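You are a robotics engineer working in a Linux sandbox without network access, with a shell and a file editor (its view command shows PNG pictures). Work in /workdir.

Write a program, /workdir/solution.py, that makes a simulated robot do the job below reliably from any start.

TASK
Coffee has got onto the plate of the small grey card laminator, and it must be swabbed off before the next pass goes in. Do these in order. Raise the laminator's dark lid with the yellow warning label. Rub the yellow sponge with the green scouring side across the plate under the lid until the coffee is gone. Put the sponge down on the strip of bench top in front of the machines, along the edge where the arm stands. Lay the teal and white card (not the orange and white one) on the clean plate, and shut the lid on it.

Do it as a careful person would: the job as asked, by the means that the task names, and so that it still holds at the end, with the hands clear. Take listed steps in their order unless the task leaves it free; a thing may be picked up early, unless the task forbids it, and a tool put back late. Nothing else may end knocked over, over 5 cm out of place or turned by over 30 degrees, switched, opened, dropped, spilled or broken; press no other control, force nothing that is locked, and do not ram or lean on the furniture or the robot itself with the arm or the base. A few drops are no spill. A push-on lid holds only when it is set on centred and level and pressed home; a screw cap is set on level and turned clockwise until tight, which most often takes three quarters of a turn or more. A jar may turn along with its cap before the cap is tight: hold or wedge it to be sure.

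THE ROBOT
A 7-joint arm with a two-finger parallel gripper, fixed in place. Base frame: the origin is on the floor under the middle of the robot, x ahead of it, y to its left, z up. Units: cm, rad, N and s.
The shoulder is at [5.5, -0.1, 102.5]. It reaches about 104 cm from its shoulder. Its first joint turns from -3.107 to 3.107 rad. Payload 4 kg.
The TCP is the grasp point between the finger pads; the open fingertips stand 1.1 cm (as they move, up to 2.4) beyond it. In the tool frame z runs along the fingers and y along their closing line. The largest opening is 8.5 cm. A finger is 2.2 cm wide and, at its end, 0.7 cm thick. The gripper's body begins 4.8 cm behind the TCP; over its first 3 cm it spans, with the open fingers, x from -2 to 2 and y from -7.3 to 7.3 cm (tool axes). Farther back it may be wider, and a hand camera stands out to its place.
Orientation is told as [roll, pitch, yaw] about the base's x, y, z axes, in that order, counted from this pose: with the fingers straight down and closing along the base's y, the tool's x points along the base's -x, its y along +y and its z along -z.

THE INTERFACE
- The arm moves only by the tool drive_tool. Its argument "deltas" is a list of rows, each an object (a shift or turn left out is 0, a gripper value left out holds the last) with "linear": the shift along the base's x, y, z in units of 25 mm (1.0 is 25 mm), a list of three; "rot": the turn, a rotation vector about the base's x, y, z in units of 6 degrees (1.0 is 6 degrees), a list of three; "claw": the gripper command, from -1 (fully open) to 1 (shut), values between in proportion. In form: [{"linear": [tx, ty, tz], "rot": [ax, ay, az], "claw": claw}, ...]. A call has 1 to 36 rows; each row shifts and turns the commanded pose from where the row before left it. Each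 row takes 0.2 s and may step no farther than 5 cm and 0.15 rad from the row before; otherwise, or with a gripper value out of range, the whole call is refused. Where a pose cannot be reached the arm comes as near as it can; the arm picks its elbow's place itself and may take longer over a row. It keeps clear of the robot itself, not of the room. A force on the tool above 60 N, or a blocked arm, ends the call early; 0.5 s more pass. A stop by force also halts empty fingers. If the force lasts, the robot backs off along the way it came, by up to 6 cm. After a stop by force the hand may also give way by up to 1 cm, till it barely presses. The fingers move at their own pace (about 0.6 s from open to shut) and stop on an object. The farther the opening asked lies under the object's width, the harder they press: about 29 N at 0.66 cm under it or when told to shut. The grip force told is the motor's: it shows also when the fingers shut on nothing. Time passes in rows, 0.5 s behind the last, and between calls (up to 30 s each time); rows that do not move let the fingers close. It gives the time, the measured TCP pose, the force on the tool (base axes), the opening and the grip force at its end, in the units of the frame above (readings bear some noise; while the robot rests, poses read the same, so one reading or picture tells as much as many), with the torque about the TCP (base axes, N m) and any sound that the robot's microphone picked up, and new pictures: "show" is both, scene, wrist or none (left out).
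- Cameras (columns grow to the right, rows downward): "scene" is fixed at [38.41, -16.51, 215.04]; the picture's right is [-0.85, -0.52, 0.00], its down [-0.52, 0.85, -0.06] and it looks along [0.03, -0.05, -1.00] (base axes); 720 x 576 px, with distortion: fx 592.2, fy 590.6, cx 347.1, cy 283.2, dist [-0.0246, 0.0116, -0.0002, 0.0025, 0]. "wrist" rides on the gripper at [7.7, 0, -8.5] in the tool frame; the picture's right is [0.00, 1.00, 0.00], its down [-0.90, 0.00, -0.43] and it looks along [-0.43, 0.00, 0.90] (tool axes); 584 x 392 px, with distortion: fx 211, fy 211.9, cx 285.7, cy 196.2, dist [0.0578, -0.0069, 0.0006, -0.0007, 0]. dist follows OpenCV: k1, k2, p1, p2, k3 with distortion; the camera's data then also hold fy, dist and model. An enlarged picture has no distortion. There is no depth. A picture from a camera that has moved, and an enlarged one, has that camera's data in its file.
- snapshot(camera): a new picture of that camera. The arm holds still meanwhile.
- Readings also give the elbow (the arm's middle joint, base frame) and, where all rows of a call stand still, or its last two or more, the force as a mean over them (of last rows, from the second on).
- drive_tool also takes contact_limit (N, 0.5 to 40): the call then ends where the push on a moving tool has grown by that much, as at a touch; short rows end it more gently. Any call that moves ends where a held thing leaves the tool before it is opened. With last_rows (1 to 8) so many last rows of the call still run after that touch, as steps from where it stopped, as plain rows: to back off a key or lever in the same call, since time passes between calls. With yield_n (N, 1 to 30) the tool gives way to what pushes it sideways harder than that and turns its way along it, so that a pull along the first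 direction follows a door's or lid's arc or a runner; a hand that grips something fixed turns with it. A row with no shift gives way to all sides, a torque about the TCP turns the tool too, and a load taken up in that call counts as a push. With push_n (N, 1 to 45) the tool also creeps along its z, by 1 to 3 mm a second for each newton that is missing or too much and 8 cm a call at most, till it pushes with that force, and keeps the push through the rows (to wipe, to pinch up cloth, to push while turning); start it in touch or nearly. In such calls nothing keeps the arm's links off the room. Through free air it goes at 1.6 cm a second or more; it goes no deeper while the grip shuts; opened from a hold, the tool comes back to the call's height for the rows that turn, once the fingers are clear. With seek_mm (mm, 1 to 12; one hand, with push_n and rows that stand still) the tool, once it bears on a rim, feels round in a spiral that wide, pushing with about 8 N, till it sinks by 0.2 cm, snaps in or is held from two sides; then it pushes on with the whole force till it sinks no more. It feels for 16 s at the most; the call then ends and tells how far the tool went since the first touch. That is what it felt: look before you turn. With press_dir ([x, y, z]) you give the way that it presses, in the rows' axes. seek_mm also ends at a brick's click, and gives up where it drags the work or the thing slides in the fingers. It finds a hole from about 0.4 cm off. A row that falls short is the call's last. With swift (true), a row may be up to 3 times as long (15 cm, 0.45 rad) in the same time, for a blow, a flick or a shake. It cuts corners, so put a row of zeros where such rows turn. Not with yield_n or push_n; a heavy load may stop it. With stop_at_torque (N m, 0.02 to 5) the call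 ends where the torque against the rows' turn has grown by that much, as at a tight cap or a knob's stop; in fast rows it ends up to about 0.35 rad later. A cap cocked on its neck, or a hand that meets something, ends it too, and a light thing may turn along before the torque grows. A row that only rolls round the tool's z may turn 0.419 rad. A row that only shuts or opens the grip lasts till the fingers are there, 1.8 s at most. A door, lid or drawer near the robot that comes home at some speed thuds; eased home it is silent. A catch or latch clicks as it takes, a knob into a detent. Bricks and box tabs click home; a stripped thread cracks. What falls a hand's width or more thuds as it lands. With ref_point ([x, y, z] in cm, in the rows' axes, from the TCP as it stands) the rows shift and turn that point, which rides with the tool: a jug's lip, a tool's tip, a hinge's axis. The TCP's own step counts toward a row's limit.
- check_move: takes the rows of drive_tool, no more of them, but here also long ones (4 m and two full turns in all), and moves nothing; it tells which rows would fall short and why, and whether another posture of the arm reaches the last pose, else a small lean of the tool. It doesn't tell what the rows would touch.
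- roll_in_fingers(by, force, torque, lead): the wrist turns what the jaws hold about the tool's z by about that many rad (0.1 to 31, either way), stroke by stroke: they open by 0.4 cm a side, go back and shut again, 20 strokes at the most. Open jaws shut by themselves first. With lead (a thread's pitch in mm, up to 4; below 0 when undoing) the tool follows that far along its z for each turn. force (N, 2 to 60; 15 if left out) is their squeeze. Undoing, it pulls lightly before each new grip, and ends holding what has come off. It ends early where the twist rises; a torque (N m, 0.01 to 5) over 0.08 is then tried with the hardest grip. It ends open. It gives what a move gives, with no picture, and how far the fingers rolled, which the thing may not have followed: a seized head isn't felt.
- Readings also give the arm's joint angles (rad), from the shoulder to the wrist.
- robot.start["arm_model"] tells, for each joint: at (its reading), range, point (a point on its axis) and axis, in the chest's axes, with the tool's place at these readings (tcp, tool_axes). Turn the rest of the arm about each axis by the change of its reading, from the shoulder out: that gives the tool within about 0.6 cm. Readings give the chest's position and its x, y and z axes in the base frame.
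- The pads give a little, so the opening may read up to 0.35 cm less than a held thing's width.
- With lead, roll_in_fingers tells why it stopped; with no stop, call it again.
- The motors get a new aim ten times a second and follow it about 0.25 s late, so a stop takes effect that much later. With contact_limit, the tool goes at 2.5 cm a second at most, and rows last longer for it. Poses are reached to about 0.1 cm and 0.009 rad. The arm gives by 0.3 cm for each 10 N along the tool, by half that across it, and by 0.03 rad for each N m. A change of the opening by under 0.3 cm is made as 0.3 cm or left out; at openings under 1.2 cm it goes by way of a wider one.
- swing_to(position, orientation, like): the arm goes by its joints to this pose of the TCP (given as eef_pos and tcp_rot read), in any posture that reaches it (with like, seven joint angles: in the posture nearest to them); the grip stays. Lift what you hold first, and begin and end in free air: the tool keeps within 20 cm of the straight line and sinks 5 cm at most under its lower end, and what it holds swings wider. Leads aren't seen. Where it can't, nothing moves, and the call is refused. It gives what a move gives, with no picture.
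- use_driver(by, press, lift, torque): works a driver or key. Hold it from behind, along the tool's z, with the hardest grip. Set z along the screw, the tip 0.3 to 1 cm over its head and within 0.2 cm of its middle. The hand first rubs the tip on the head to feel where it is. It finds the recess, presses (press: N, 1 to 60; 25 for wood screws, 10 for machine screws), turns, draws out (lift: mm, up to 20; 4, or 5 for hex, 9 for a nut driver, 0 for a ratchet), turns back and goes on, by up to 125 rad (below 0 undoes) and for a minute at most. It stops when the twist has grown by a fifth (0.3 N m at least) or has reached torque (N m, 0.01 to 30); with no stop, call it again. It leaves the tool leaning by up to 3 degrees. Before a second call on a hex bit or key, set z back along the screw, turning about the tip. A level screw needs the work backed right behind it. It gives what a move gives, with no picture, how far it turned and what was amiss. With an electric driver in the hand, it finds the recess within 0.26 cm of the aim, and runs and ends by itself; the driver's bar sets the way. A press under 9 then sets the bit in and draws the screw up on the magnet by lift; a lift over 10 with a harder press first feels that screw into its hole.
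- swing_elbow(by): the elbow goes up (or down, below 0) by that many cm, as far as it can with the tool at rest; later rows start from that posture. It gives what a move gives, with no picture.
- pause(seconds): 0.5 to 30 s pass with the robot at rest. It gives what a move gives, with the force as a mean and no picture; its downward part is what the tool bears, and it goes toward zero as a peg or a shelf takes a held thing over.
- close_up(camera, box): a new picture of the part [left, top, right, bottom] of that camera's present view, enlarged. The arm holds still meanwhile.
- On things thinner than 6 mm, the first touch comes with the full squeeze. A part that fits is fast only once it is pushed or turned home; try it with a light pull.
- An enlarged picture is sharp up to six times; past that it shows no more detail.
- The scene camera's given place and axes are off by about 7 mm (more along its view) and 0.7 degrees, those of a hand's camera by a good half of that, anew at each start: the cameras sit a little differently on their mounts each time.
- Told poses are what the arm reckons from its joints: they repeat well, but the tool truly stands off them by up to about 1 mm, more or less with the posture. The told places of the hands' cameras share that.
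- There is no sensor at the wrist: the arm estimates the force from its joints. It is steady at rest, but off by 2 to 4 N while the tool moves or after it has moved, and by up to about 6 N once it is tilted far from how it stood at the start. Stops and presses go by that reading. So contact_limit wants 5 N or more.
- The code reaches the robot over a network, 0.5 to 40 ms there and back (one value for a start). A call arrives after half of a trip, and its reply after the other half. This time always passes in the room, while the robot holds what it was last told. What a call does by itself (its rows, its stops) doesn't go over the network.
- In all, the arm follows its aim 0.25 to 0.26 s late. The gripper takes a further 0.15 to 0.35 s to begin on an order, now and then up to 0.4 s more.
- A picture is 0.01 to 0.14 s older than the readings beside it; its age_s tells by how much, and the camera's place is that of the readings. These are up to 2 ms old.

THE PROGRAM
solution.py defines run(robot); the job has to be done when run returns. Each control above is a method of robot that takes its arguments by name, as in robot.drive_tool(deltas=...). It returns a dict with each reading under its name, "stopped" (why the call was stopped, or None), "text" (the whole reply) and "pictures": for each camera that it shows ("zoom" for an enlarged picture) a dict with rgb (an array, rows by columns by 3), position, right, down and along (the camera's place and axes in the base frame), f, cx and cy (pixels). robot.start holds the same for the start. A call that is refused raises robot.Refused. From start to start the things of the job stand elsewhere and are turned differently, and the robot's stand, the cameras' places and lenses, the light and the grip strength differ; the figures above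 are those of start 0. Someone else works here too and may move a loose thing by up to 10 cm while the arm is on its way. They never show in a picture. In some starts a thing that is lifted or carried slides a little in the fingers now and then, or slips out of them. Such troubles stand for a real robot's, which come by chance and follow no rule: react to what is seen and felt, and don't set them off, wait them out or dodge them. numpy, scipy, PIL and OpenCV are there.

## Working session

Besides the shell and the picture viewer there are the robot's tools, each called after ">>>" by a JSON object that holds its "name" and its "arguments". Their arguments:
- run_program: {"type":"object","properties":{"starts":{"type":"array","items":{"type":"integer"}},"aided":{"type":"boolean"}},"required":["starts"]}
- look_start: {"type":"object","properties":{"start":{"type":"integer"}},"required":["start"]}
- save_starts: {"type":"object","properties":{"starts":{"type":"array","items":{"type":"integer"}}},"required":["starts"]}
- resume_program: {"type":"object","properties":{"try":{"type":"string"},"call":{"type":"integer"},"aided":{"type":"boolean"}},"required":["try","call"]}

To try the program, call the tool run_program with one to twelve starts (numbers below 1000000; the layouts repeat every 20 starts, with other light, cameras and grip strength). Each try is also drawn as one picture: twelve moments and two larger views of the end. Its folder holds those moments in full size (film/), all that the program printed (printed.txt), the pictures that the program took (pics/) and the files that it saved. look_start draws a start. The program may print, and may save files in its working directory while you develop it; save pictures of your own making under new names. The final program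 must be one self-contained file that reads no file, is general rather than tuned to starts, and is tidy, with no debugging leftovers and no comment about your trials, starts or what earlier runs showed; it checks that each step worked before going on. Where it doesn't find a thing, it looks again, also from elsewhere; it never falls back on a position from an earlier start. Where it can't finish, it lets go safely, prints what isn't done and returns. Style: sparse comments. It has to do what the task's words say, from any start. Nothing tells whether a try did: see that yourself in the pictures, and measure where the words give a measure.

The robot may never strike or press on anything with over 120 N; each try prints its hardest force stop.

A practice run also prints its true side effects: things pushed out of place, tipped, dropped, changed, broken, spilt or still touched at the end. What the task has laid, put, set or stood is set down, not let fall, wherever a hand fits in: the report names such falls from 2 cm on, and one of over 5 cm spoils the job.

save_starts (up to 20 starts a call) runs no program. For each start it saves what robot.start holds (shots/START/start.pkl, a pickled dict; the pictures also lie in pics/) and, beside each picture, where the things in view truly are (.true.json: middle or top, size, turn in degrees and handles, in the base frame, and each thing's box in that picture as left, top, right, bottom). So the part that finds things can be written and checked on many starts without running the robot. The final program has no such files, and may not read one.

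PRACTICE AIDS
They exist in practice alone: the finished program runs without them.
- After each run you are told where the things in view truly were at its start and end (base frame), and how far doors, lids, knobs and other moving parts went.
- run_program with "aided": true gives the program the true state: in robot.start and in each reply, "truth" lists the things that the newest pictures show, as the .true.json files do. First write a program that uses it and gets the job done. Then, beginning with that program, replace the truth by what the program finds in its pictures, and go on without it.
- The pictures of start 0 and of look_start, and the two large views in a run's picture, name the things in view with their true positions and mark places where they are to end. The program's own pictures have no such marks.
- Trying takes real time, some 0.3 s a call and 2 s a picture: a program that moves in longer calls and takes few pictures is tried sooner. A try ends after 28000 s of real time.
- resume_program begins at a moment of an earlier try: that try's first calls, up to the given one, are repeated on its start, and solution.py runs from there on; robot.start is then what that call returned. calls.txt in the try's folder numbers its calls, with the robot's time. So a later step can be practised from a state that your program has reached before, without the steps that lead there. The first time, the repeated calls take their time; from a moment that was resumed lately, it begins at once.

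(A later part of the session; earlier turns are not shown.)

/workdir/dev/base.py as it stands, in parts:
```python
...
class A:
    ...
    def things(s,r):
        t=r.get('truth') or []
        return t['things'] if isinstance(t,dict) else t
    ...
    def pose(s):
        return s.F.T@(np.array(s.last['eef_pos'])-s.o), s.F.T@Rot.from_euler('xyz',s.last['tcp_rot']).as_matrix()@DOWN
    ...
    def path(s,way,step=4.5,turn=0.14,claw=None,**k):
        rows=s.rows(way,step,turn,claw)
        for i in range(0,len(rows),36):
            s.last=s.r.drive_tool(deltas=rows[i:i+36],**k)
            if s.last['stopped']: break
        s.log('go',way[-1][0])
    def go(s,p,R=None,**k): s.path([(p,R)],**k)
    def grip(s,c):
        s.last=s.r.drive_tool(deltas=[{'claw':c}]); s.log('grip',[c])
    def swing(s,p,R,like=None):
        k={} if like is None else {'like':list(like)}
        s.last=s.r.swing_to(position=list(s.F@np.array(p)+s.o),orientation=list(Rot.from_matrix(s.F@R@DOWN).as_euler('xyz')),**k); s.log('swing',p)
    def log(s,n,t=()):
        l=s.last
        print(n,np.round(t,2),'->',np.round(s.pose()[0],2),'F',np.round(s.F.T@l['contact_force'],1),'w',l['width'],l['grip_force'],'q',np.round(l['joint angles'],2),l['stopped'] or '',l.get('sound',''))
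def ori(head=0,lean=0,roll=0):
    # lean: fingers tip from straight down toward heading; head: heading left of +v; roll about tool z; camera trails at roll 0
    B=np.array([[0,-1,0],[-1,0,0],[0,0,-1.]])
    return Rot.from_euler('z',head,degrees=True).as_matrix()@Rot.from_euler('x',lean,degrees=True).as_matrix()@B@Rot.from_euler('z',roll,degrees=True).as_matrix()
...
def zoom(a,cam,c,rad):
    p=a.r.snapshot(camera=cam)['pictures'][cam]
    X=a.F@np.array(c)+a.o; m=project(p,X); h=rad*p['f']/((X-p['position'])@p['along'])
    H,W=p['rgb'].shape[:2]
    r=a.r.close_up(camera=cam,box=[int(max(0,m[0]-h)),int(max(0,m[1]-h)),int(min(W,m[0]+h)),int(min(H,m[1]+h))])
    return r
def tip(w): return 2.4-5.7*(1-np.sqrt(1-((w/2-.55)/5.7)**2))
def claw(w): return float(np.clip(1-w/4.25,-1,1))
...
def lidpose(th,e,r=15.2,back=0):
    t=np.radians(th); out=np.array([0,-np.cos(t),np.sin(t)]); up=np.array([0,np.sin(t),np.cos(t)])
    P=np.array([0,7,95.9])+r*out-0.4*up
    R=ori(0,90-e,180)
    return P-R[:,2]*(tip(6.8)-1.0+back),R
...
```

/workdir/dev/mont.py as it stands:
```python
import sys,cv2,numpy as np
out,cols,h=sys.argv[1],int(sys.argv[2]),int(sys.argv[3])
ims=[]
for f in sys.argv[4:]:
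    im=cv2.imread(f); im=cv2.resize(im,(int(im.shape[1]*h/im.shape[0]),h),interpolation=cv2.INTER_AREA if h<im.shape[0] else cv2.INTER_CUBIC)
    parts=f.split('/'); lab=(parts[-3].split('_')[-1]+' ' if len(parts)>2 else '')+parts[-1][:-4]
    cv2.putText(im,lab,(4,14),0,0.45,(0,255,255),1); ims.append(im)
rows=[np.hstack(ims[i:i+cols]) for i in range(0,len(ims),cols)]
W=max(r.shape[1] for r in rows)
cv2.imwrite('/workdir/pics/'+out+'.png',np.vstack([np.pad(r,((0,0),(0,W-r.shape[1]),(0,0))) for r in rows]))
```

View /workdir/pics/a.png

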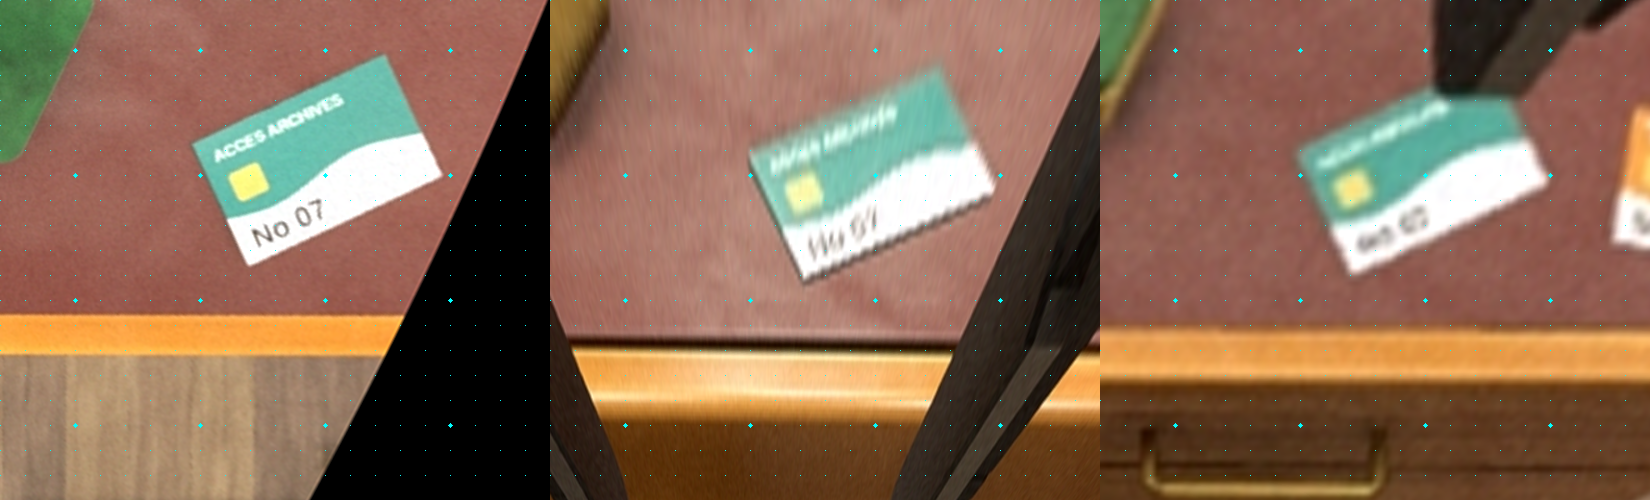

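```bash
cd /workdir; cat >> dev/base.py <<'E'
def card_true(a):
    for r in (a.last,):
        for t in a.things(r):
            if 'archive' in t['name']:
                return a.F.T@(np.array(t['centre'])-a.o),round(t['yaw']-np.degrees(np.arctan2(a.F[1,0],a.F[0,0]))),t['tilt'],t['foot_top_z']
def openlid(a):
    p=np.array([0,-25,112.]); b=a.F@p+a.o
    a.swing(p,ori(0,45,180),[np.arctan2(b[1],b[0]-5.5),.4,0,1.3,0,1.0,0])
    a.go(*lidpose(0,15,back=5))
    for t0,t1,e0 in((0,32,13),(32,64,8),(64,94,5)):
        a.go(*lidpose(t0,e0,14.8))
        a.grip(claw(6.6))
        a.path([lidpose(t,e0+t-t0,14.8) for t in np.linspace(t0,t1,11)[1:]])
        a.grip(-1)
    p,R=a.pose(); a.go(p-6*R[:,2])
    a.go([0,-20,105],ori(0,30,180))
E
sed -i "s/l\['stopped'\] or ''/(l['stopped'] or '')[:60]/" dev/base.py
cat dev/base.py - > solution.py <<'E'
def run(robot):
    a=A(robot)
    openlid(a); print('=====')
    c,h,_,_=card_true(a); h=(h+122)%180-122
    back=Rot.from_euler('z',h,degrees=True).apply([0,1.2,0])
    a.grip(claw(4))
    z=88.1+tip(4)
    g=np.array([c[0],c[1],z])+back
    a.go(g+[0,0,5],ori(h,0,180)); a.go(g+[0,0,1],ori(h,0,180),show='wrist')
    a.go(g-[0,0,1],step=.1,contact_limit=6); print(card_true(a))
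    z=a.pose()[0][2]
    a.go([-5,-25,z],ori(0,0,180),step=.8,turn=.07,push_n=6,show='wrist'); print(card_true(a))
    c=card_true(a)[0];p=a.pose()[0]
    a.go(p+[0,-31.9-c[1],0],ori(0,0,180),step=.6,push_n=6,show='wrist'); print(card_true(a))
    p=a.pose()[0]
    a.go(p+[0,0,2],step=.5); print(card_true(a))
    a.go(p+[0,-6,8],claw=-1,show='wrist'); print(card_true(a))
    c=card_true(a)[0]
    R=ori(0,90,90)
    a.path([([c[0],-42,98],ori(0,50,135)),([c[0],-40,92],R),([c[0],-38,88.05],R)],claw=claw(2),show='wrist')
    g=np.array([c[0],-32.8-2.4,88.05])
    a.go(g,R,step=.5,contact_limit=6,show='wrist');print(card_true(a))
    a.grip(1);print(card_true(a))
    a.go(g+[0,-.5,2],step=.5,show='wrist');print(card_true(a))
    R=ori(0,60,90)
    a.path([(g+[0,0,6],R),([0,-14,97],R)],step=2,show='both');print(card_true(a))
    far=np.array([0,2.7,93.5])
    g=far-R[:,2]*(2.4+3.6)
    a.go(g+[0,0,1],R,step=2,show='both');print(card_true(a))
    a.go(g+[0,0,0],R,step=.2,contact_limit=5);print(card_true(a))
    a.grip(claw(1.2));print(card_true(a))
    for i in range(5):
        a.go(g+[0,-.6*(i+1),0],R,step=.2);print(card_true(a))
    a.go([0,-12,103],ori(0,40,180),claw=-1,show='both')
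E
```

```text
(no output)
```

>>> {"name": "run_program", "arguments": {"starts": [15], "aided": true}}

```text
start 15: the program ran to its end; ended at 83 s after 38 calls; force stops 0; side effects: none; picture: runs/005_start15/film.png
truly, at the start (base frame, cm): card laminator hot lid middle [24.8, -71.5, 94.9], turned to -0.0 degrees (shut 0.0, open 95.0); sponge middle [25.8, -32.7, 89.6]; binding bench front top [72.5, 12.4, 88.0], turned -135.0 degrees; archive pass middle [13.2, -55.1, 88.0], turned -26.0 degrees; laminator plate top [24.7, -71.4, 93.5], turned -135.0 degrees; shelf card middle [-5.3, -65.4, 88.0], turned -144.0 degrees
truly, at the end (base frame, cm): card laminator hot lid middle [29.3, -76.0, 102.8], turned to 93.8 degrees (shut 0.0, open 95.0); sponge middle [25.8, -32.7, 89.6]; binding bench front top [72.5, 12.4, 88.0], turned -135.0 degrees; archive pass middle [5.6, -45.1, 87.9], turned 35.0 degrees; laminator plate top [24.7, -71.4, 93.5], turned -135.0 degrees; card laminator power switch middle [9.9, -72.7, 91.0], slid to 0.0 (shut 0.0, open 1.2); card laminator start key middle [14.0, -77.9, 93.8], slid to -0.0 (shut 0.0, open 0.2); card laminator middle [21.6, -75.3, 91.8], turned -135.0 degrees; shelf card middle [-5.3, -65.4, 88.0], turned -144.0 degrees; card laminator cord middle [29.9, -92.4, 91.1]; card laminator plug middle [31.3, -97.8, 103.0], turned -135.0 degrees; staple cartridge middle [32.9, -25.8, 88.9], turned -133.0 degrees
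truly, parts that move: card laminator hot lid turns from 0 (shut) to 95 (open) degrees: -0 at the start, -0 to 93.8 on the way, 93.8 at the end; card laminator power switch slides from 0 (shut) to 12 (open) mm: 0 at the start, 0 to 0 on the way, 0 at the end; card laminator start key slides from 0 (shut) to 2 (open) mm: -0 at the start, -0 to -0 on the way, -0 at the end; cover drawer slides from 0 (shut) to 343 (open) mm: 0 at the start, 0 to 0 on the way, 0 at the end; pencil drawer slides from 0 (shut) to 343 (open) mm: 0 at the start, 0 to 0 on the way, 0 at the end; electric stapler magazine cover turns from 0 (shut) to 95 (open) degrees: -0 at the start, -0 to -0 on the way, -0 at the end
0.4  1.1  1.1] w 8.46 0.1 q [-1.66  0.32  0.01  1.68 -0.    1.14  0.89]  
(array([ -5.09, -32.1 ,  87.9 ]), 170, 6, [87.6, 88.3])
go [ -5.09 -38.    88.05] -> [ -5.03 -40.85  94.69] F [-0.8  4.7  1.4] w 2.03 0.0 q [-3.06  2.21 -2.36  2.31  1.46  1.28  1.38]  
go [ -5.09 -35.2   88.05] -> [ -5.04 -40.62  94.69] F [-0.4  3.5  1.9] w 2.03 0.0 q [-3.05  2.2  -2.35  2.31  1.46  1.28  1.38]  
(array([ -5.09, -32.1 ,  87.9 ]), 170, 6, [87.6, 88.3])
grip [1] -> [ -4.99 -40.64  94.69] F [-1.   4.   2.4] w 0.0 23.3 q [-3.05  2.2  -2.35  2.31  1.47  1.28  1.38]  
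(array([ -5.09, -32.1 ,  87.9 ]), 170, 6, [87.6, 88.3])
go [ -5.09 -35.7   90.05] -> [ -5.04 -38.46  92.92] F [0.1 3.6 2.3] w 0.0 23.3 q [-3.06  2.2  -2.22  2.32  1.54  1.19  1.38]  
(array([ -5.09, -32.1 ,  87.9 ]), 170, 6, [87.6, 88.3])
go [  0 -14  97] -> [ -0.   -13.92  97.07] F [-1.1  2.3  2. ] w 0.0 23.7 q [-2.38  1.77 -2.13  1.82  1.78  1.12  1.44]  
(array([ -5.09, -32.1 ,  87.9 ]), 170, 6, [87.6, 88.3])
go [ 0.  -2.5 97.5] -> [ 0.04 -2.45 97.44] F [-0.9  2.6  0.8] w 0.0 23.3 q [-2.14  1.72 -2.09  1.58  1.89  1.05  1.43]  
(array([ -5.09, -32.1 ,  87.9 ]), 170, 6, [87.6, 88.3])
go [ 0.  -2.5 96.5] -> [ 0.03 -2.57 96.46] F [0.  3.4 2.8] w 0.0 23.2 q [-2.14  1.74 -2.08  1.59  1.89  1.03  1.43]  
(array([ -5.09, -32.1 ,  87.9 ]), 170, 6, [87.6, 88.3])
grip [0.72] -> [ 0.03 -2.57 96.47] F [-1.1  3.2  2.1] w 1.21 0.1 q [-2.14  1.73 -2.08  1.58  1.89  1.04  1.43]  
(array([ -5.09, -32.1 ,  87.9 ]), 170, 6, [87.6, 88.3])
go [ 0.  -3.1 96.5] -> [ 0.03 -3.1  96.52] F [-0.3  3.4  2.3] w 1.21 0.1 q [-2.15  1.74 -2.08  1.6   1.89  1.03  1.42]  
(array([ -5.09, -32.1 ,  87.9 ]), 170, 6, [87.6, 88.3])
go [ 0.  -3.7 96.5] -> [-0.04 -3.67 96.49] F [-0.4  2.8  1.1] w 1.21 0.0 q [-2.17  1.73 -2.08  1.61  1.88  1.04  1.42]  
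(array([ -5.09, -32.1 ,  87.9 ]), 170, 6, [87.6, 88.3])
go [ 0.  -4.3 96.5] -> [ 0.08 -4.29 96.5 ] F [-0.7  3.1  1.7] w 1.21 0.0 q [-2.18  1.74 -2.08  1.62  1.86  1.04  1.44]  
(array([ -5.09, -32.1 ,  87.9 ]), 170, 6, [87.6, 88.3])
go [ 0.  -4.9 96.5] -> [-0.06 -4.87 96.52] F [-0.4  3.6  1.9] w 1.21 0.1 q [-2.19  1.74 -2.09  1.64  1.88  1.06  1.42]  
(array([ -5.09, -32.1 ,  87.9 ]), 170, 6, [87.6, 88.3])
go [ 0.  -5.5 96.5] -> [-0.   -5.56 96.44] F [-0.1  3.8  1.9] w 1.21 0.1 q [-2.21  1.75 -2.09  1.66  1.88  1.06  1.42]  
(array([ -5.09, -32.1 ,  87.9 ]), 170, 6, [87.6, 88.3])
go [  0 -12 103] -> [ -0.   -11.98 103.15] F [-0.5  3.3  1.3] w 8.5 0.0 q [-2.12  1.49 -2.25  1.46  1.66  1.56 -0.12]
```

```bash
cd /workdir/runs; sed -n '/=====/,$p' 005_start15/printed.txt | head -14 | cut -c1-200; python3 ../dev/mont.py a 3 391 $(ls 005_start15/pics/*wrist.png | sed -n '2p;3p;4p;5p;6p')  $(ls 005_start15/pics/*scene.png | sed -n '2p')
```

```text
=====
grip [0.06] -> [  0.04 -20.   105.06] F [-0.9  1.3  0.5] w 4.06 0.0 q [-1.82  0.42 -0.17  1.46 -0.41  0.97  1.08]  
go [ -2.26 -19.27  95.31] -> [ -2.26 -19.3   95.3 ] F [-0.9  0.1  2.6] w 4.06 0.0 q [-1.31  0.68  0.29  1.19 -0.19  1.3  -0.43]  
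go [ -2.26 -19.27  91.31] -> [ -2.19 -19.23  91.41] F [-2.3 -0.2  0.7] w 4.06 0.1 q [-1.31  0.72  0.29  1.26 -0.2   1.19 -0.42]  
go [ -2.26 -19.27  89.31] -> [ -2.26 -19.28  90.28] F [-1.5 -0.5  1.8] w 4.06 0.0 q [-1.3   0.73  0.29  1.27 -0.21  1.17 -0.42] stopped in row 16: the force on the tool changed by as much  
(array([ -3.39, -19.66,  88.  ]), 109, 0, [88.0, 88.1])
go [ -5.   -25.    90.28] -> [ -4.82 -24.79  90.29] F [0.1 1.6 6.2] w 4.1 0.0 q [-1.49  0.59 -0.01  1.52  0.    1.02  0.68]  
(array([ -5.02, -25.67,  88.  ]), 169, 0, [88.0, 88.1])
go [ -4.82 -31.02  90.29] -> [ -4.9  -31.09  90.29] F [-1.   1.3  5.5] w 4.1 0.7 q [-1.58  0.5  -0.01  1.69  0.    0.95  0.78]  
(array([ -5.09, -31.96,  88.  ]), 170, 0, [88.0, 88.1])
go [ -4.9  -31.09  92.29] -> [ -4.91 -31.2   92.01] F [-0.  -0.7 -0.7] w 4.06 0.0 q [-1.57  0.48 -0.    1.66  0.01  1.    0.78]  
(array([ -5.09, -32.1 ,  87.9 ]), 170, 6, [87.6, 88.3])
go [ -4.9  -37.09  98.29] -> [ -4.95 -37.05  98.25] F [-0.4  1.1  1.1] w 8.46 0.1 q [-1.66  0.32  0.01  1.68 -0.    1.14  0.89]  
(array([ -5.09, -32.1 ,  87.9 ]), 170, 6, [87.6, 88.3])
```

View /workdir/pics/a.png

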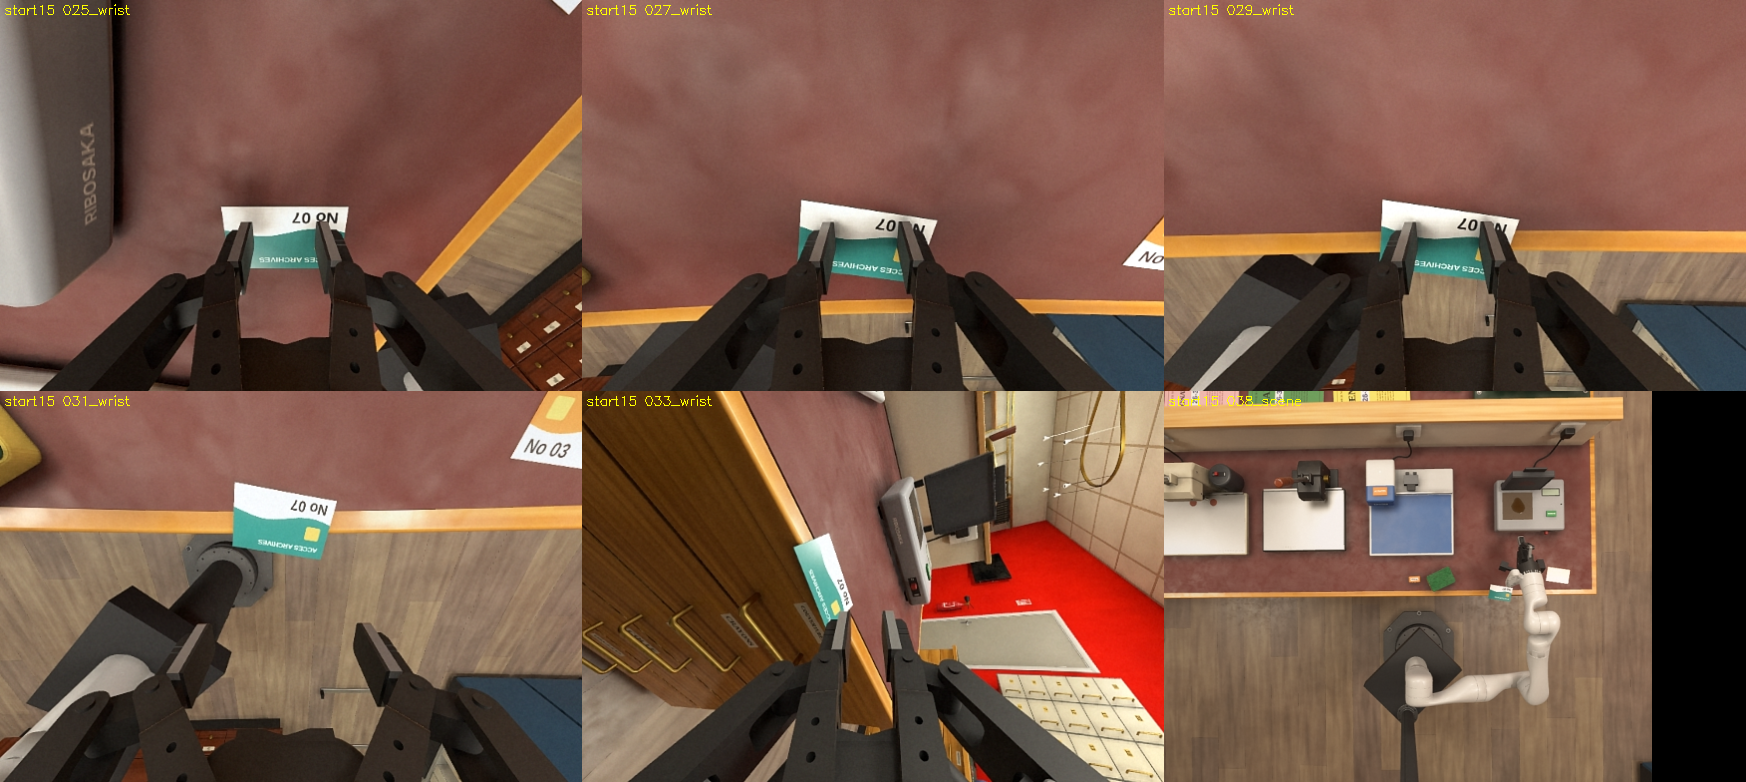

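```bash
cd /workdir; cat >> dev/base.py <<'E'
class Kin:
    def __init__(s,start):
        m=start['arm_model']; s.at=np.array(m['at']); s.lim=np.array(m['range'])
        C=np.array(start['chest axes']).T; c=np.array(start['chest position'])
        s.pt=np.array(m['point'])@C.T+c; s.ax=np.array(m['axis'])@C.T; s.ax/=np.linalg.norm(s.ax,axis=1)[:,None]
        s.tcp=C@m['tcp']+c; s.R=C@np.array(m['tool_axes']).T
    def fk(s,q):
        R,t=np.eye(3),np.zeros(3); P=[];Ax=[]
        for p,ax,M in zip(s.pt,s.ax,Rot.from_rotvec(s.ax*(q-s.at)[:,None]).as_matrix()):
            P.append(R@p+t);Ax.append(R@ax); t=t+R@(p-M@p); R=R@M
        x=R@s.tcp+t; Ax=np.array(Ax)
        return x,R@s.R,np.vstack([np.cross(Ax,x-np.array(P)).T/30,Ax.T])
    def ik(s,p,R,q):
        q=np.array(q,float); free=[0,1,3,4,5,6]
        for i in range(60):
            x,Q,J=s.fk(q); e=np.r_[(p-x)/30,Rot.from_matrix(R@Q.T).as_rotvec()]
            if np.abs(e).max()<1e-4: return (q+np.pi)%(2*np.pi)-np.pi
            J=J[:,free]; d=np.linalg.solve(J.T@J+1e-3*np.eye(6),J.T@e); q[free]+=d*min(1,.4/np.abs(d).max()); q[3]=max(q[3],.05)
    def all(s,p,R,j3=0):
        w=p-31*R[:,2]-s.pt[1]; out=[]
        for j5,j6 in((0,1),(-1.5,1),(1.5,1),(-1.5,-1),(1.5,-1)):
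            q=s.ik(p,R,[np.arctan2(w[1],w[0]),.6,j3,1.4,j5,j6,0])
            if q is not None and not any(np.abs(q-o).max()<.05 for o in out): out.append(q)
        return out
def swing2(a,p,R):
    k=Kin(a.r.start); qs=[q for q in k.all(a.F@np.array(p)+a.o,a.F@R) if (q>k.lim[:,0]).all() and (q<k.lim[:,1]).all()]
    q=min(qs,key=lambda q:np.abs(q-a.last['joint angles']).sum()); print('like',q); a.swing(p,R,q)
E
cat dev/base.py - > solution.py <<'E'
def run(robot):
    a=A(robot)
    swing2(a,[0,-25,112.],ori(0,45,180))
    swing2(a,*lidpose(0,25,back=10))
    a.go(*lidpose(0,15,back=5))
    for t0,t1,e0 in((0,32,13),(32,64,8),(64,94,5)):
        a.go(*lidpose(t0,e0,14.8))
        a.grip(claw(6.6))
        a.path([lidpose(t,e0+t-t0,14.8) for t in np.linspace(t0,t1,11)[1:]])
        a.grip(-1)
    p,R=a.pose(); a.go(p-6*R[:,2])
    a.go([0,-20,105],ori(0,30,180))
    print('=====')
    c,h,_,_=card_true(a); h=(h+122)%180-122
    a.grip(claw(4))
    z=88.1+tip(4)
    g=np.array([c[0],c[1],z])
    a.go(g+[0,0,5],ori(h,0,180)); a.go(g+[0,0,1],ori(h,0,180),show='wrist')
    a.go(g-[0,0,1],step=.1,contact_limit=6); print(card_true(a))
    a.go(a.pose()[0]-[0,0,.3])
    for i in range(4):
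        a.last=robot.drive_tool(deltas=[{},{}]); a.log('still')
    z=a.pose()[0][2]
    a.go([-3,-25,z],ori(-58,0,180),step=.8,turn=.07,show='wrist'); print(card_true(a))
    a.go(a.pose()[0]+[0,0,2],step=.5); print(card_true(a))
    c,h,_,_=card_true(a); h=(h+122)%180-122
    a.grip(claw(2.5))
    g=np.array([c[0],c[1]+.8,90.45])
    a.go(g+[0,0,1],ori(h+58,0,180),show='wrist')
    a.go(g-[0,0,1],step=.1,contact_limit=6); print(card_true(a))
    a.go(a.pose()[0]-[0,0,.15])
    a.go([-3,-30.6+.8,a.pose()[0][2]],ori(0,0,180),step=.6,show='wrist'); print(card_true(a))
    p=a.pose()[0]
    a.go(p+[0,0,2],step=.5); print(card_true(a))
    a.go(p+[0,-6,8],claw=-1,show='wrist'); print(card_true(a))
    c=card_true(a)[0]
    R=ori(0,90,-90)
    print(R)
    a.grip(claw(2))
    swing2(a,[c[0],-42,96],R)
    a.go([c[0],-40,88.05],R,show='wrist')
    g=np.array([c[0],-32.8-2.4,88.05])
    a.go(g,R,step=.5,contact_limit=6,show='wrist');print(card_true(a))
    a.grip(1);print(card_true(a))
    a.go(g+[0,0,1.5],ori(0,80,-90),step=.5,show='wrist');print(card_true(a))
    R=ori(0,60,-90)
    a.path([(g+[0,2,4.5],R),([0,-24,92.5],R)],step=2,show='both');print(card_true(a))
    R=ori(-58,60,-90)
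    a.go([-4,-16,98.5],R,step=2)
    far=np.array([4.3,2.7,93.5])
    g=far-R[:,2]*(2.4+7.3)
    a.go(g+[0,0,1],R,step=2,show='both');print(card_true(a))
    zoom(a,'scene',[0,0,94],12)
    a.go(g+[0,0,0],R,step=.2,contact_limit=5);print(card_true(a))
    R=ori(-58,72,-90);g=far-R[:,2]*(2.4+7.3)
    a.go(g,R,step=.2,contact_limit=6,show='wrist');print(card_true(a))
    a.grip(claw(1.2));print(card_true(a))
    d=np.array([R[0,2],R[1,2],0.3])
    for i in range(6):
        a.go(g-d*.6*(i+1),R,step=.2,contact_limit=6);print(card_true(a))
    a.go([0,-12,103],ori(0,40,180),claw=-1,show='both')
E
```

```text
(no output)
```

>>> {"name": "run_program", "arguments": {"starts": [15], "aided": true}}

```text
start 15: the program ran to its end; ended at 104 s after 56 calls; force stops 0; side effects: none; picture: runs/006_start15/film.png
truly, at the start (base frame, cm): card laminator hot lid middle [24.8, -71.5, 94.9], turned to -0.0 degrees (shut 0.0, open 95.0); sponge middle [25.8, -32.7, 89.6]; binding bench front top [72.5, 12.4, 88.0], turned -135.0 degrees; archive pass middle [13.2, -55.1, 88.0], turned -26.0 degrees; laminator plate top [24.7, -71.4, 93.5], turned -135.0 degrees; shelf card middle [-5.3, -65.4, 88.0], turned -144.0 degrees
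truly, at the end (base frame, cm): card laminator hot lid middle [29.2, -75.9, 102.8], turned to 93.6 degrees (shut 0.0, open 95.0); sponge middle [25.8, -32.7, 89.6]; binding bench front top [72.5, 12.4, 88.0], turned -135.0 degrees; archive pass middle [24.4, -72.1, 93.5], turned -71.0 degrees; laminator plate top [24.7, -71.4, 93.5], turned -135.0 degrees; card laminator power switch middle [9.8, -72.8, 91.0], slid to 0.0 (shut 0.0, open 1.2); card laminator start key middle [14.0, -78.0, 93.8], slid to -0.0 (shut 0.0, open 0.2); card laminator middle [21.5, -75.3, 91.8], turned -135.0 degrees; shelf card middle [-5.3, -65.4, 88.0], turned -144.0 degrees; card laminator cord middle [29.9, -92.4, 91.1]; card laminator plug middle [31.3, -97.8, 103.0], turned -135.0 degrees; staple cartridge middle [32.9, -25.8, 88.9], turned -133.0 degrees
truly, parts that move: card laminator hot lid turns from 0 (shut) to 95 (open) degrees: -0 at the start, -0 to 93.6 on the way, 93.6 at the end; card laminator power switch slides from 0 (shut) to 12 (open) mm: 0 at the start, 0 to 0 on the way, 0 at the end; card laminator start key slides from 0 (shut) to 2 (open) mm: -0 at the start, -0 to -0 on the way, -0 at the end; cover drawer slides from 0 (shut) to 343 (open) mm: 0 at the start, 0 to 0 on the way, 0 at the end; pencil drawer slides from 0 (shut) to 343 (open) mm: 0 at the start, 0 to 0 on the way, 0 at the end; electric stapler magazine cover turns from 0 (shut) to 95 (open) degrees: -0 at the start, -0 to -0 on the way, -0 at the end
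2.79] F [-2.  -0.4  6.2] w 0.12 21.8 q [-2.03  0.64  0.    2.02 -1.59  0.97  1.01]  
(array([ -0.07, -19.73,  90.4 ]), 126, 28, [88.0, 92.9])
go [ -4.  -16.   98.5] -> [ -4.07 -15.98  98.15] F [-0.9  1.8  2.3] w 0.08 21.7 q [-0.3   0.72  1.18  2.15 -3.04  0.23  0.7 ]  
go [-2.82 -1.75 99.35] -> [-2.84 -1.7  99.35] F [-0.1  0.1  3.6] w 0.08 21.4 q [-0.46  0.84  0.96  1.66 -2.53 -0.12  0.13]  
(array([ 0.85,  0.57, 96.9 ]), 66, 30, [94.3, 99.5])
go [-2.82 -1.75 98.35] -> [-2.82 -1.75 98.39] F [0.4 2.1 5.2] w 0.08 21.7 q [-0.45  0.86  0.99  1.68 -2.54 -0.07  0.11]  
(array([ 0.85,  0.57, 96.  ]), 66, 29, [93.5, 98.5])
go [-3.52 -2.19 96.5 ] -> [-3.49 -2.05 96.55] F [0.9 1.9 5.7] w 0.12 21.5 q [-0.26  1.24  1.35  1.8  -2.61  0.18 -0.19]  
(array([ 0.49,  0.49, 95.1 ]), 63, 18, [93.5, 96.7])
grip [0.72] -> [-3.59 -2.04 96.69] F [0.6 2.9 8.6] w 1.13 0.0 q [-0.26  1.21  1.33  1.8  -2.66  0.17 -0.12]  
(array([ 0.42,  0.42, 94.9 ]), 63, 15, [93.5, 96.3])
go [-4.01 -2.49 96.32] -> [-3.68 -2.12 96.64] F [-0.9  0.5  7.2] w 1.17 0.1 q [-0.26  1.21  1.33  1.8  -2.65  0.17 -0.13] stopped in row 3: the force on the tool changed by as much a 
(array([ 0.49,  0.49, 94.8 ]), 63, 16, [93.5, 96.1])
go [-4.49 -2.79 96.14] -> [-3.84 -2.27 96.64] F [0.  2.5 3.6] w 1.21 0.1 q [-0.26  1.22  1.34  1.81 -2.66  0.17 -0.13] stopped in row 4: the force on the tool changed by as much a 
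(array([ 0.57,  0.57, 94.8 ]), 63, 15, [93.5, 96.1])
go [-4.98 -3.1  95.96] -> [-4.5  -2.64 96.49] F [-1.6  1.7  6.1] w 1.17 0.0 q [-0.23  1.24  1.35  1.83 -2.66  0.18 -0.14] stopped in row 7: the force on the tool changed by as much a 
(array([ 0.49,  0.49, 94.6 ]), 63, 14, [93.5, 95.7])
go [-5.46 -3.4  95.78] -> [-4.66 -2.72 96.42] F [-2.7  0.1  6.2] w 1.17 0.0 q [-0.23  1.24  1.35  1.83 -2.66  0.18 -0.15] stopped in row 4: the force on the tool changed by as much a 
(array([ 0.57,  0.57, 94.5 ]), 63, 13, [93.5, 95.6])
go [-5.94 -3.7  95.6 ] -> [-4.75 -2.84 96.38] F [-1.2 -0.4  5.9] w 1.17 0.0 q [-0.23  1.24  1.35  1.84 -2.66  0.18 -0.15] stopped in row 4: the force on the tool changed by as much a 
(array([ 0.64,  0.49, 94.5 ]), 63, 13, [93.5, 95.5])
go [-6.43 -4.   95.42] -> [-4.9  -2.88 96.38] F [-1.1  0.8  3.7] w 1.17 0.0 q [-0.22  1.25  1.36  1.85 -2.66  0.2  -0.15] stopped in row 4: the force on the tool changed by as much a 
(array([ 0.71,  0.57, 94.4 ]), 62, 12, [93.5, 95.4])
go [  0 -12 103] -> [  0.05 -11.99 103.04] F [-1.3  2.1  1.1] w 8.5 0.1 q [-0.93  1.05  1.7   1.51 -1.76  1.78  1.6 ]
```

```bash
cd /workdir/runs; head -60 006_start15/printed.txt | cut -c1-160 | grep -v '^grip \[-' ; python3 ../dev/mont.py a 3 391 $(ls 006_start15/pics/*wrist.png | sed -n '6p;8p;10p;12p;13p')  $(ls 006_start15/pics/*zoom.png)
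```

```text
like [-1.94  0.26  0.    1.61 -0.83  1.06  1.49]
swing [  0. -25. 112.] -> [  0.02 -25.02 112.03] F [-2.8  1.8  0.6] w 8.5 0.1 q [-1.93  0.26  0.    1.61 -0.82  1.06  1.49]  
like [-1.91  0.56  0.    1.94 -1.64  0.96  2.42]
swing [  0.   -17.84 100.  ] -> [ -0.05 -17.83  99.97] F [-1.2  4.7  2.7] w 8.5 0.1 q [-1.9   0.56  0.02  1.94 -1.64  0.97  2.41]  
go [  0.   -13.64  96.96] -> [  0.07 -13.73  96.9 ] F [-0.6  3.7  1.9] w 8.5 0.0 q [-1.89  0.75 -0.04  1.94 -1.91  1.1   2.72]  
go [ 0.   -8.42 95.64] -> [-0.06 -8.34 95.65] F [-0.6  3.4  2.9] w 8.5 0.0 q [-1.81  0.84 -0.07  1.84 -2.    1.07  2.74]  
go [  0.    -6.21 103.85] -> [ -0.06  -6.17 103.81] F [-2.6  4.5 -3.5] w 6.98 17.2 q [-1.46  0.57  0.23  1.41 -1.    0.84  1.41]  
go [  0.    -6.39 103.49] -> [ -0.04  -6.36 103.48] F [-0.4  3.8  2.9] w 8.5 0.0 q [-1.8   0.74 -0.1   1.82 -2.02  1.06  2.65]  
go [  0.    -0.33 109.44] -> [ -0.04  -0.31 109.41] F [-3.5 -0.1 -2.8] w 6.98 17.4 q [-1.43  0.61  0.21  1.22 -0.98  0.87  1.27]  
go [  0.    -0.48 109.08] -> [ -0.02  -0.49 109.06] F [-0.8  5.3  2.1] w 8.5 0.0 q [-1.74  0.72 -0.16  1.66 -2.04  0.94  2.53]  
go [  0.     7.11 111.06] -> [ -0.04   7.09 110.99] F [-2.4 -0.1  0.4] w 6.98 17.5 q [-1.38  0.72  0.2   1.03 -1.02  0.83  1.19]  
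go [ -0.03   2.18 114.52] -> [  0.01   2.17 114.51] F [-1.8  3.4  1.4] w 8.5 0.1 q [-1.43  0.61  0.2   1.13 -1.01  0.88  1.22]  
go [  0 -20 105] -> [  0.06 -19.93 104.94] F [-1.4  0.8  0.3] w 8.5 0.1 q [-1.48  0.42  0.34  1.47 -0.67  1.06  1.27]  
=====
grip [0.06] -> [  0.06 -19.93 104.94] F [-1.8  0.9  0.7] w 3.98 0.0 q [-1.48  0.42  0.34  1.47 -0.67  1.06  1.27]  
go [ -3.39 -19.66  95.31] -> [ -3.37 -19.64  95.35] F [0.1 0.1 1.9] w 3.98 0.0 q [-1.08  0.72  0.72  1.24 -0.46  1.34 -0.26]  
go [ -3.39 -19.66  91.31] -> [ -3.39 -19.65  91.4 ] F [-0.3  0.1  0.5] w 3.98 0.1 q [-1.08  0.76  0.7   1.31 -0.49  1.25 -0.23]  
go [ -3.39 -19.66  89.31] -> [ -3.39 -19.62  90.31] F [-1.1 -0.5  1.4] w 3.98 0.4 q [-1.09  0.77  0.69  1.32 -0.49  1.23 -0.22] stopped in row 16: the force on 
(array([ -3.39, -19.66,  88.  ]), 109, 0, [88.0, 88.1])
go [ -3.39 -19.62  90.01] -> [ -3.37 -19.61  90.29] F [-1.8 -1.2  5.4] w 4.02 0.0 q [-1.09  0.77  0.69  1.32 -0.49  1.22 -0.22]  
still [] -> [ -3.37 -19.61  90.29] F [-1.7 -1.3  5.5] w 4.02 0.2 q [-1.09  0.77  0.69  1.32 -0.49  1.22 -0.22]  
still [] -> [ -3.37 -19.61  90.29] F [-1.6 -1.2  5.4] w 4.02 0.3 q [-1.09  0.77  0.69  1.32 -0.49  1.22 -0.22]  
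still [] -> [ -3.37 -19.61  90.29] F [-1.7 -1.1  5.4] w 4.02 0.9 q [-1.09  0.77  0.69  1.32 -0.49  1.22 -0.22]  
still [] -> [ -3.37 -19.61  90.29] F [-1.7 -1.1  5.4] w 4.02 0.9 q [-1.09  0.77  0.69  1.32 -0.49  1.22 -0.22]  
go [ -3.   -25.    90.29] -> [ -3.09 -24.98  90.29] F [-1.1  0.9  4.9] w 3.98 0.1 q [-1.13  0.67  0.64  1.49 -0.43  1.12  0.06]  
(array([ -3.32, -24.68,  88.  ]), 122, 0, [88.0, 88.1])
go [ -3.09 -24.98  92.29] -> [ -3.06 -25.07  92.02] F [ 0.1 -0.9 -0.5] w 3.98 0.1 q [-1.13  0.65  0.65  1.47 -0.41  1.16  0.05]  
(array([ -3.25, -24.75,  88.  ]), 122, 0, [88.0, 88.1])
grip [0.41] -> [ -3.05 -25.06  92.03] F [-0.1 -0.9 -0.5] w 2.5 0.1 q [-1.13  0.65  0.65  1.47 -0.41  1.16  0.05]  
go [ -3.25 -23.95  91.45] -> [ -3.22 -23.94  91.43] F [-1.7  0.1  0.4] w 2.5 0.1 q [-1.27  0.64  0.38  1.43 -0.25  1.13  0.91]  
go [ -3.25 -23.95  89.45] -> [ -3.24 -23.93  90.44] F [-1.6 -0.6  1.5] w 2.5 0.0 q [-1.27  0.65  0.38  1.45 -0.25  1.1   0.91] stopped in row 14: the force on t
(array([ -3.25, -24.75,  88.  ]), 122, 0, [88.0, 88.1])
go [ -3.24 -23.93  90.29] -> [ -3.23 -23.92  90.43] F [-1.6 -0.8  2.9] w 2.5 0.1 q [-1.27  0.65  0.38  1.45 -0.25  1.1   0.91]  
go [ -3.   -29.8   90.43] -> [ -3.05 -29.76  90.46] F [-1.2  1.6  5.5] w 2.5 0.2 q [-1.33  0.56  0.39  1.61 -0.24  1.02  1.  ]  
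(array([ -3.04, -30.33,  88.  ]), 122, 0, [88.0, 88.1])
go [ -3.05 -29.76  92.46] -> [ -3.08 -29.8   92.28] F [ 0.5 -0.5  0.2] w 2.5 0.0 q [-1.32  0.54  0.39  1.58 -0.22  1.07  0.99]  
(array([ -3.04, -30.33,  88.  ]), 122, 0, [88.0, 88.1])
go [ -3.05 -35.76  98.46] -> [ -3.03 -35.76  98.5 ] F [-1.1  0.7  1.2] w 8.5 0.0 q [-1.38  0.38  0.43  1.61 -0.17  1.19  1.06]  
(array([ -3.04, -30.33,  88.  ]), 122, 0, [88.0, 88.1])
[[ 1. -0.  0.]
 [-0. -0.  1.]
 [-0. -1. -0.]]
grip [0.53] -> [ -3.03 -35.75  98.5 ] F [-1.1  0.7  1.2] w 1.99 0.2 q [-1.38  0.39  0.43  1.61 -0.17  1.19  1.06]  
like [-2.62  0.94  0.    2.16 -1.3   1.58  1.52]
swing [ -3.04 -42.    96.  ] -> [ -3.04 -42.    95.98] F [0.  5.9 3.1] w 1.99 0.0 q [-2.6   0.94  0.03  2.15 -1.31  1.61  1.53]  
go [ -3.04 -40.    88.05] -> [ -3.08 -39.95  88.08] F [-0.1  4.5  3.5] w 1.99 0.1 q [-2.57  1.16  0.    2.1  -1.36  1.55  1.69]  
go [ -3.04 -35.2   88.05] -> [ -3.   -35.37  88.06] F [ 0.4 -0.4  3.2] w 1.95 0.2 q [-2.48  1.16 -0.05  2.12 -1.48  1.51  1.7 ]  
(array([ -3.04, -30.33,  88.  ]), 122, 0, [88.0, 88.1])
grip [1] -> [ -3.   -35.36  88.06] F [0.3 0.4 3.1] w 0.08 20.8 q [-2.48  1.16 -0.05  2.12 -1.48  1.51  1.7 ]  
(array([ -3.04, -30.33,  88.1 ]), 122, 0, [88.0, 88.1])
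go [ -3.04 -35.2   89.55] -> [ -3.03 -35.07  89.6 ] F [0.1 3.6 4.3] w 0.12 21.5 q [-2.42  0.97 -0.    2.19 -1.52  1.4   1.59]  
(array([ -3.11, -30.12,  88.8 ]), 122, 9, [88.0, 89.6])
go [  0.  -24.   92.5] -> [  0.09 -24.08  92.79] F [-2.  -0.4  6.2] w 0.12 21.8 q [-2.03  0.64  0.    2.02 -1.59  0.97  1.01]  
(array([ -0.07, -19.73,  90.4 ]), 126, 28, [88.0, 92.9])
```

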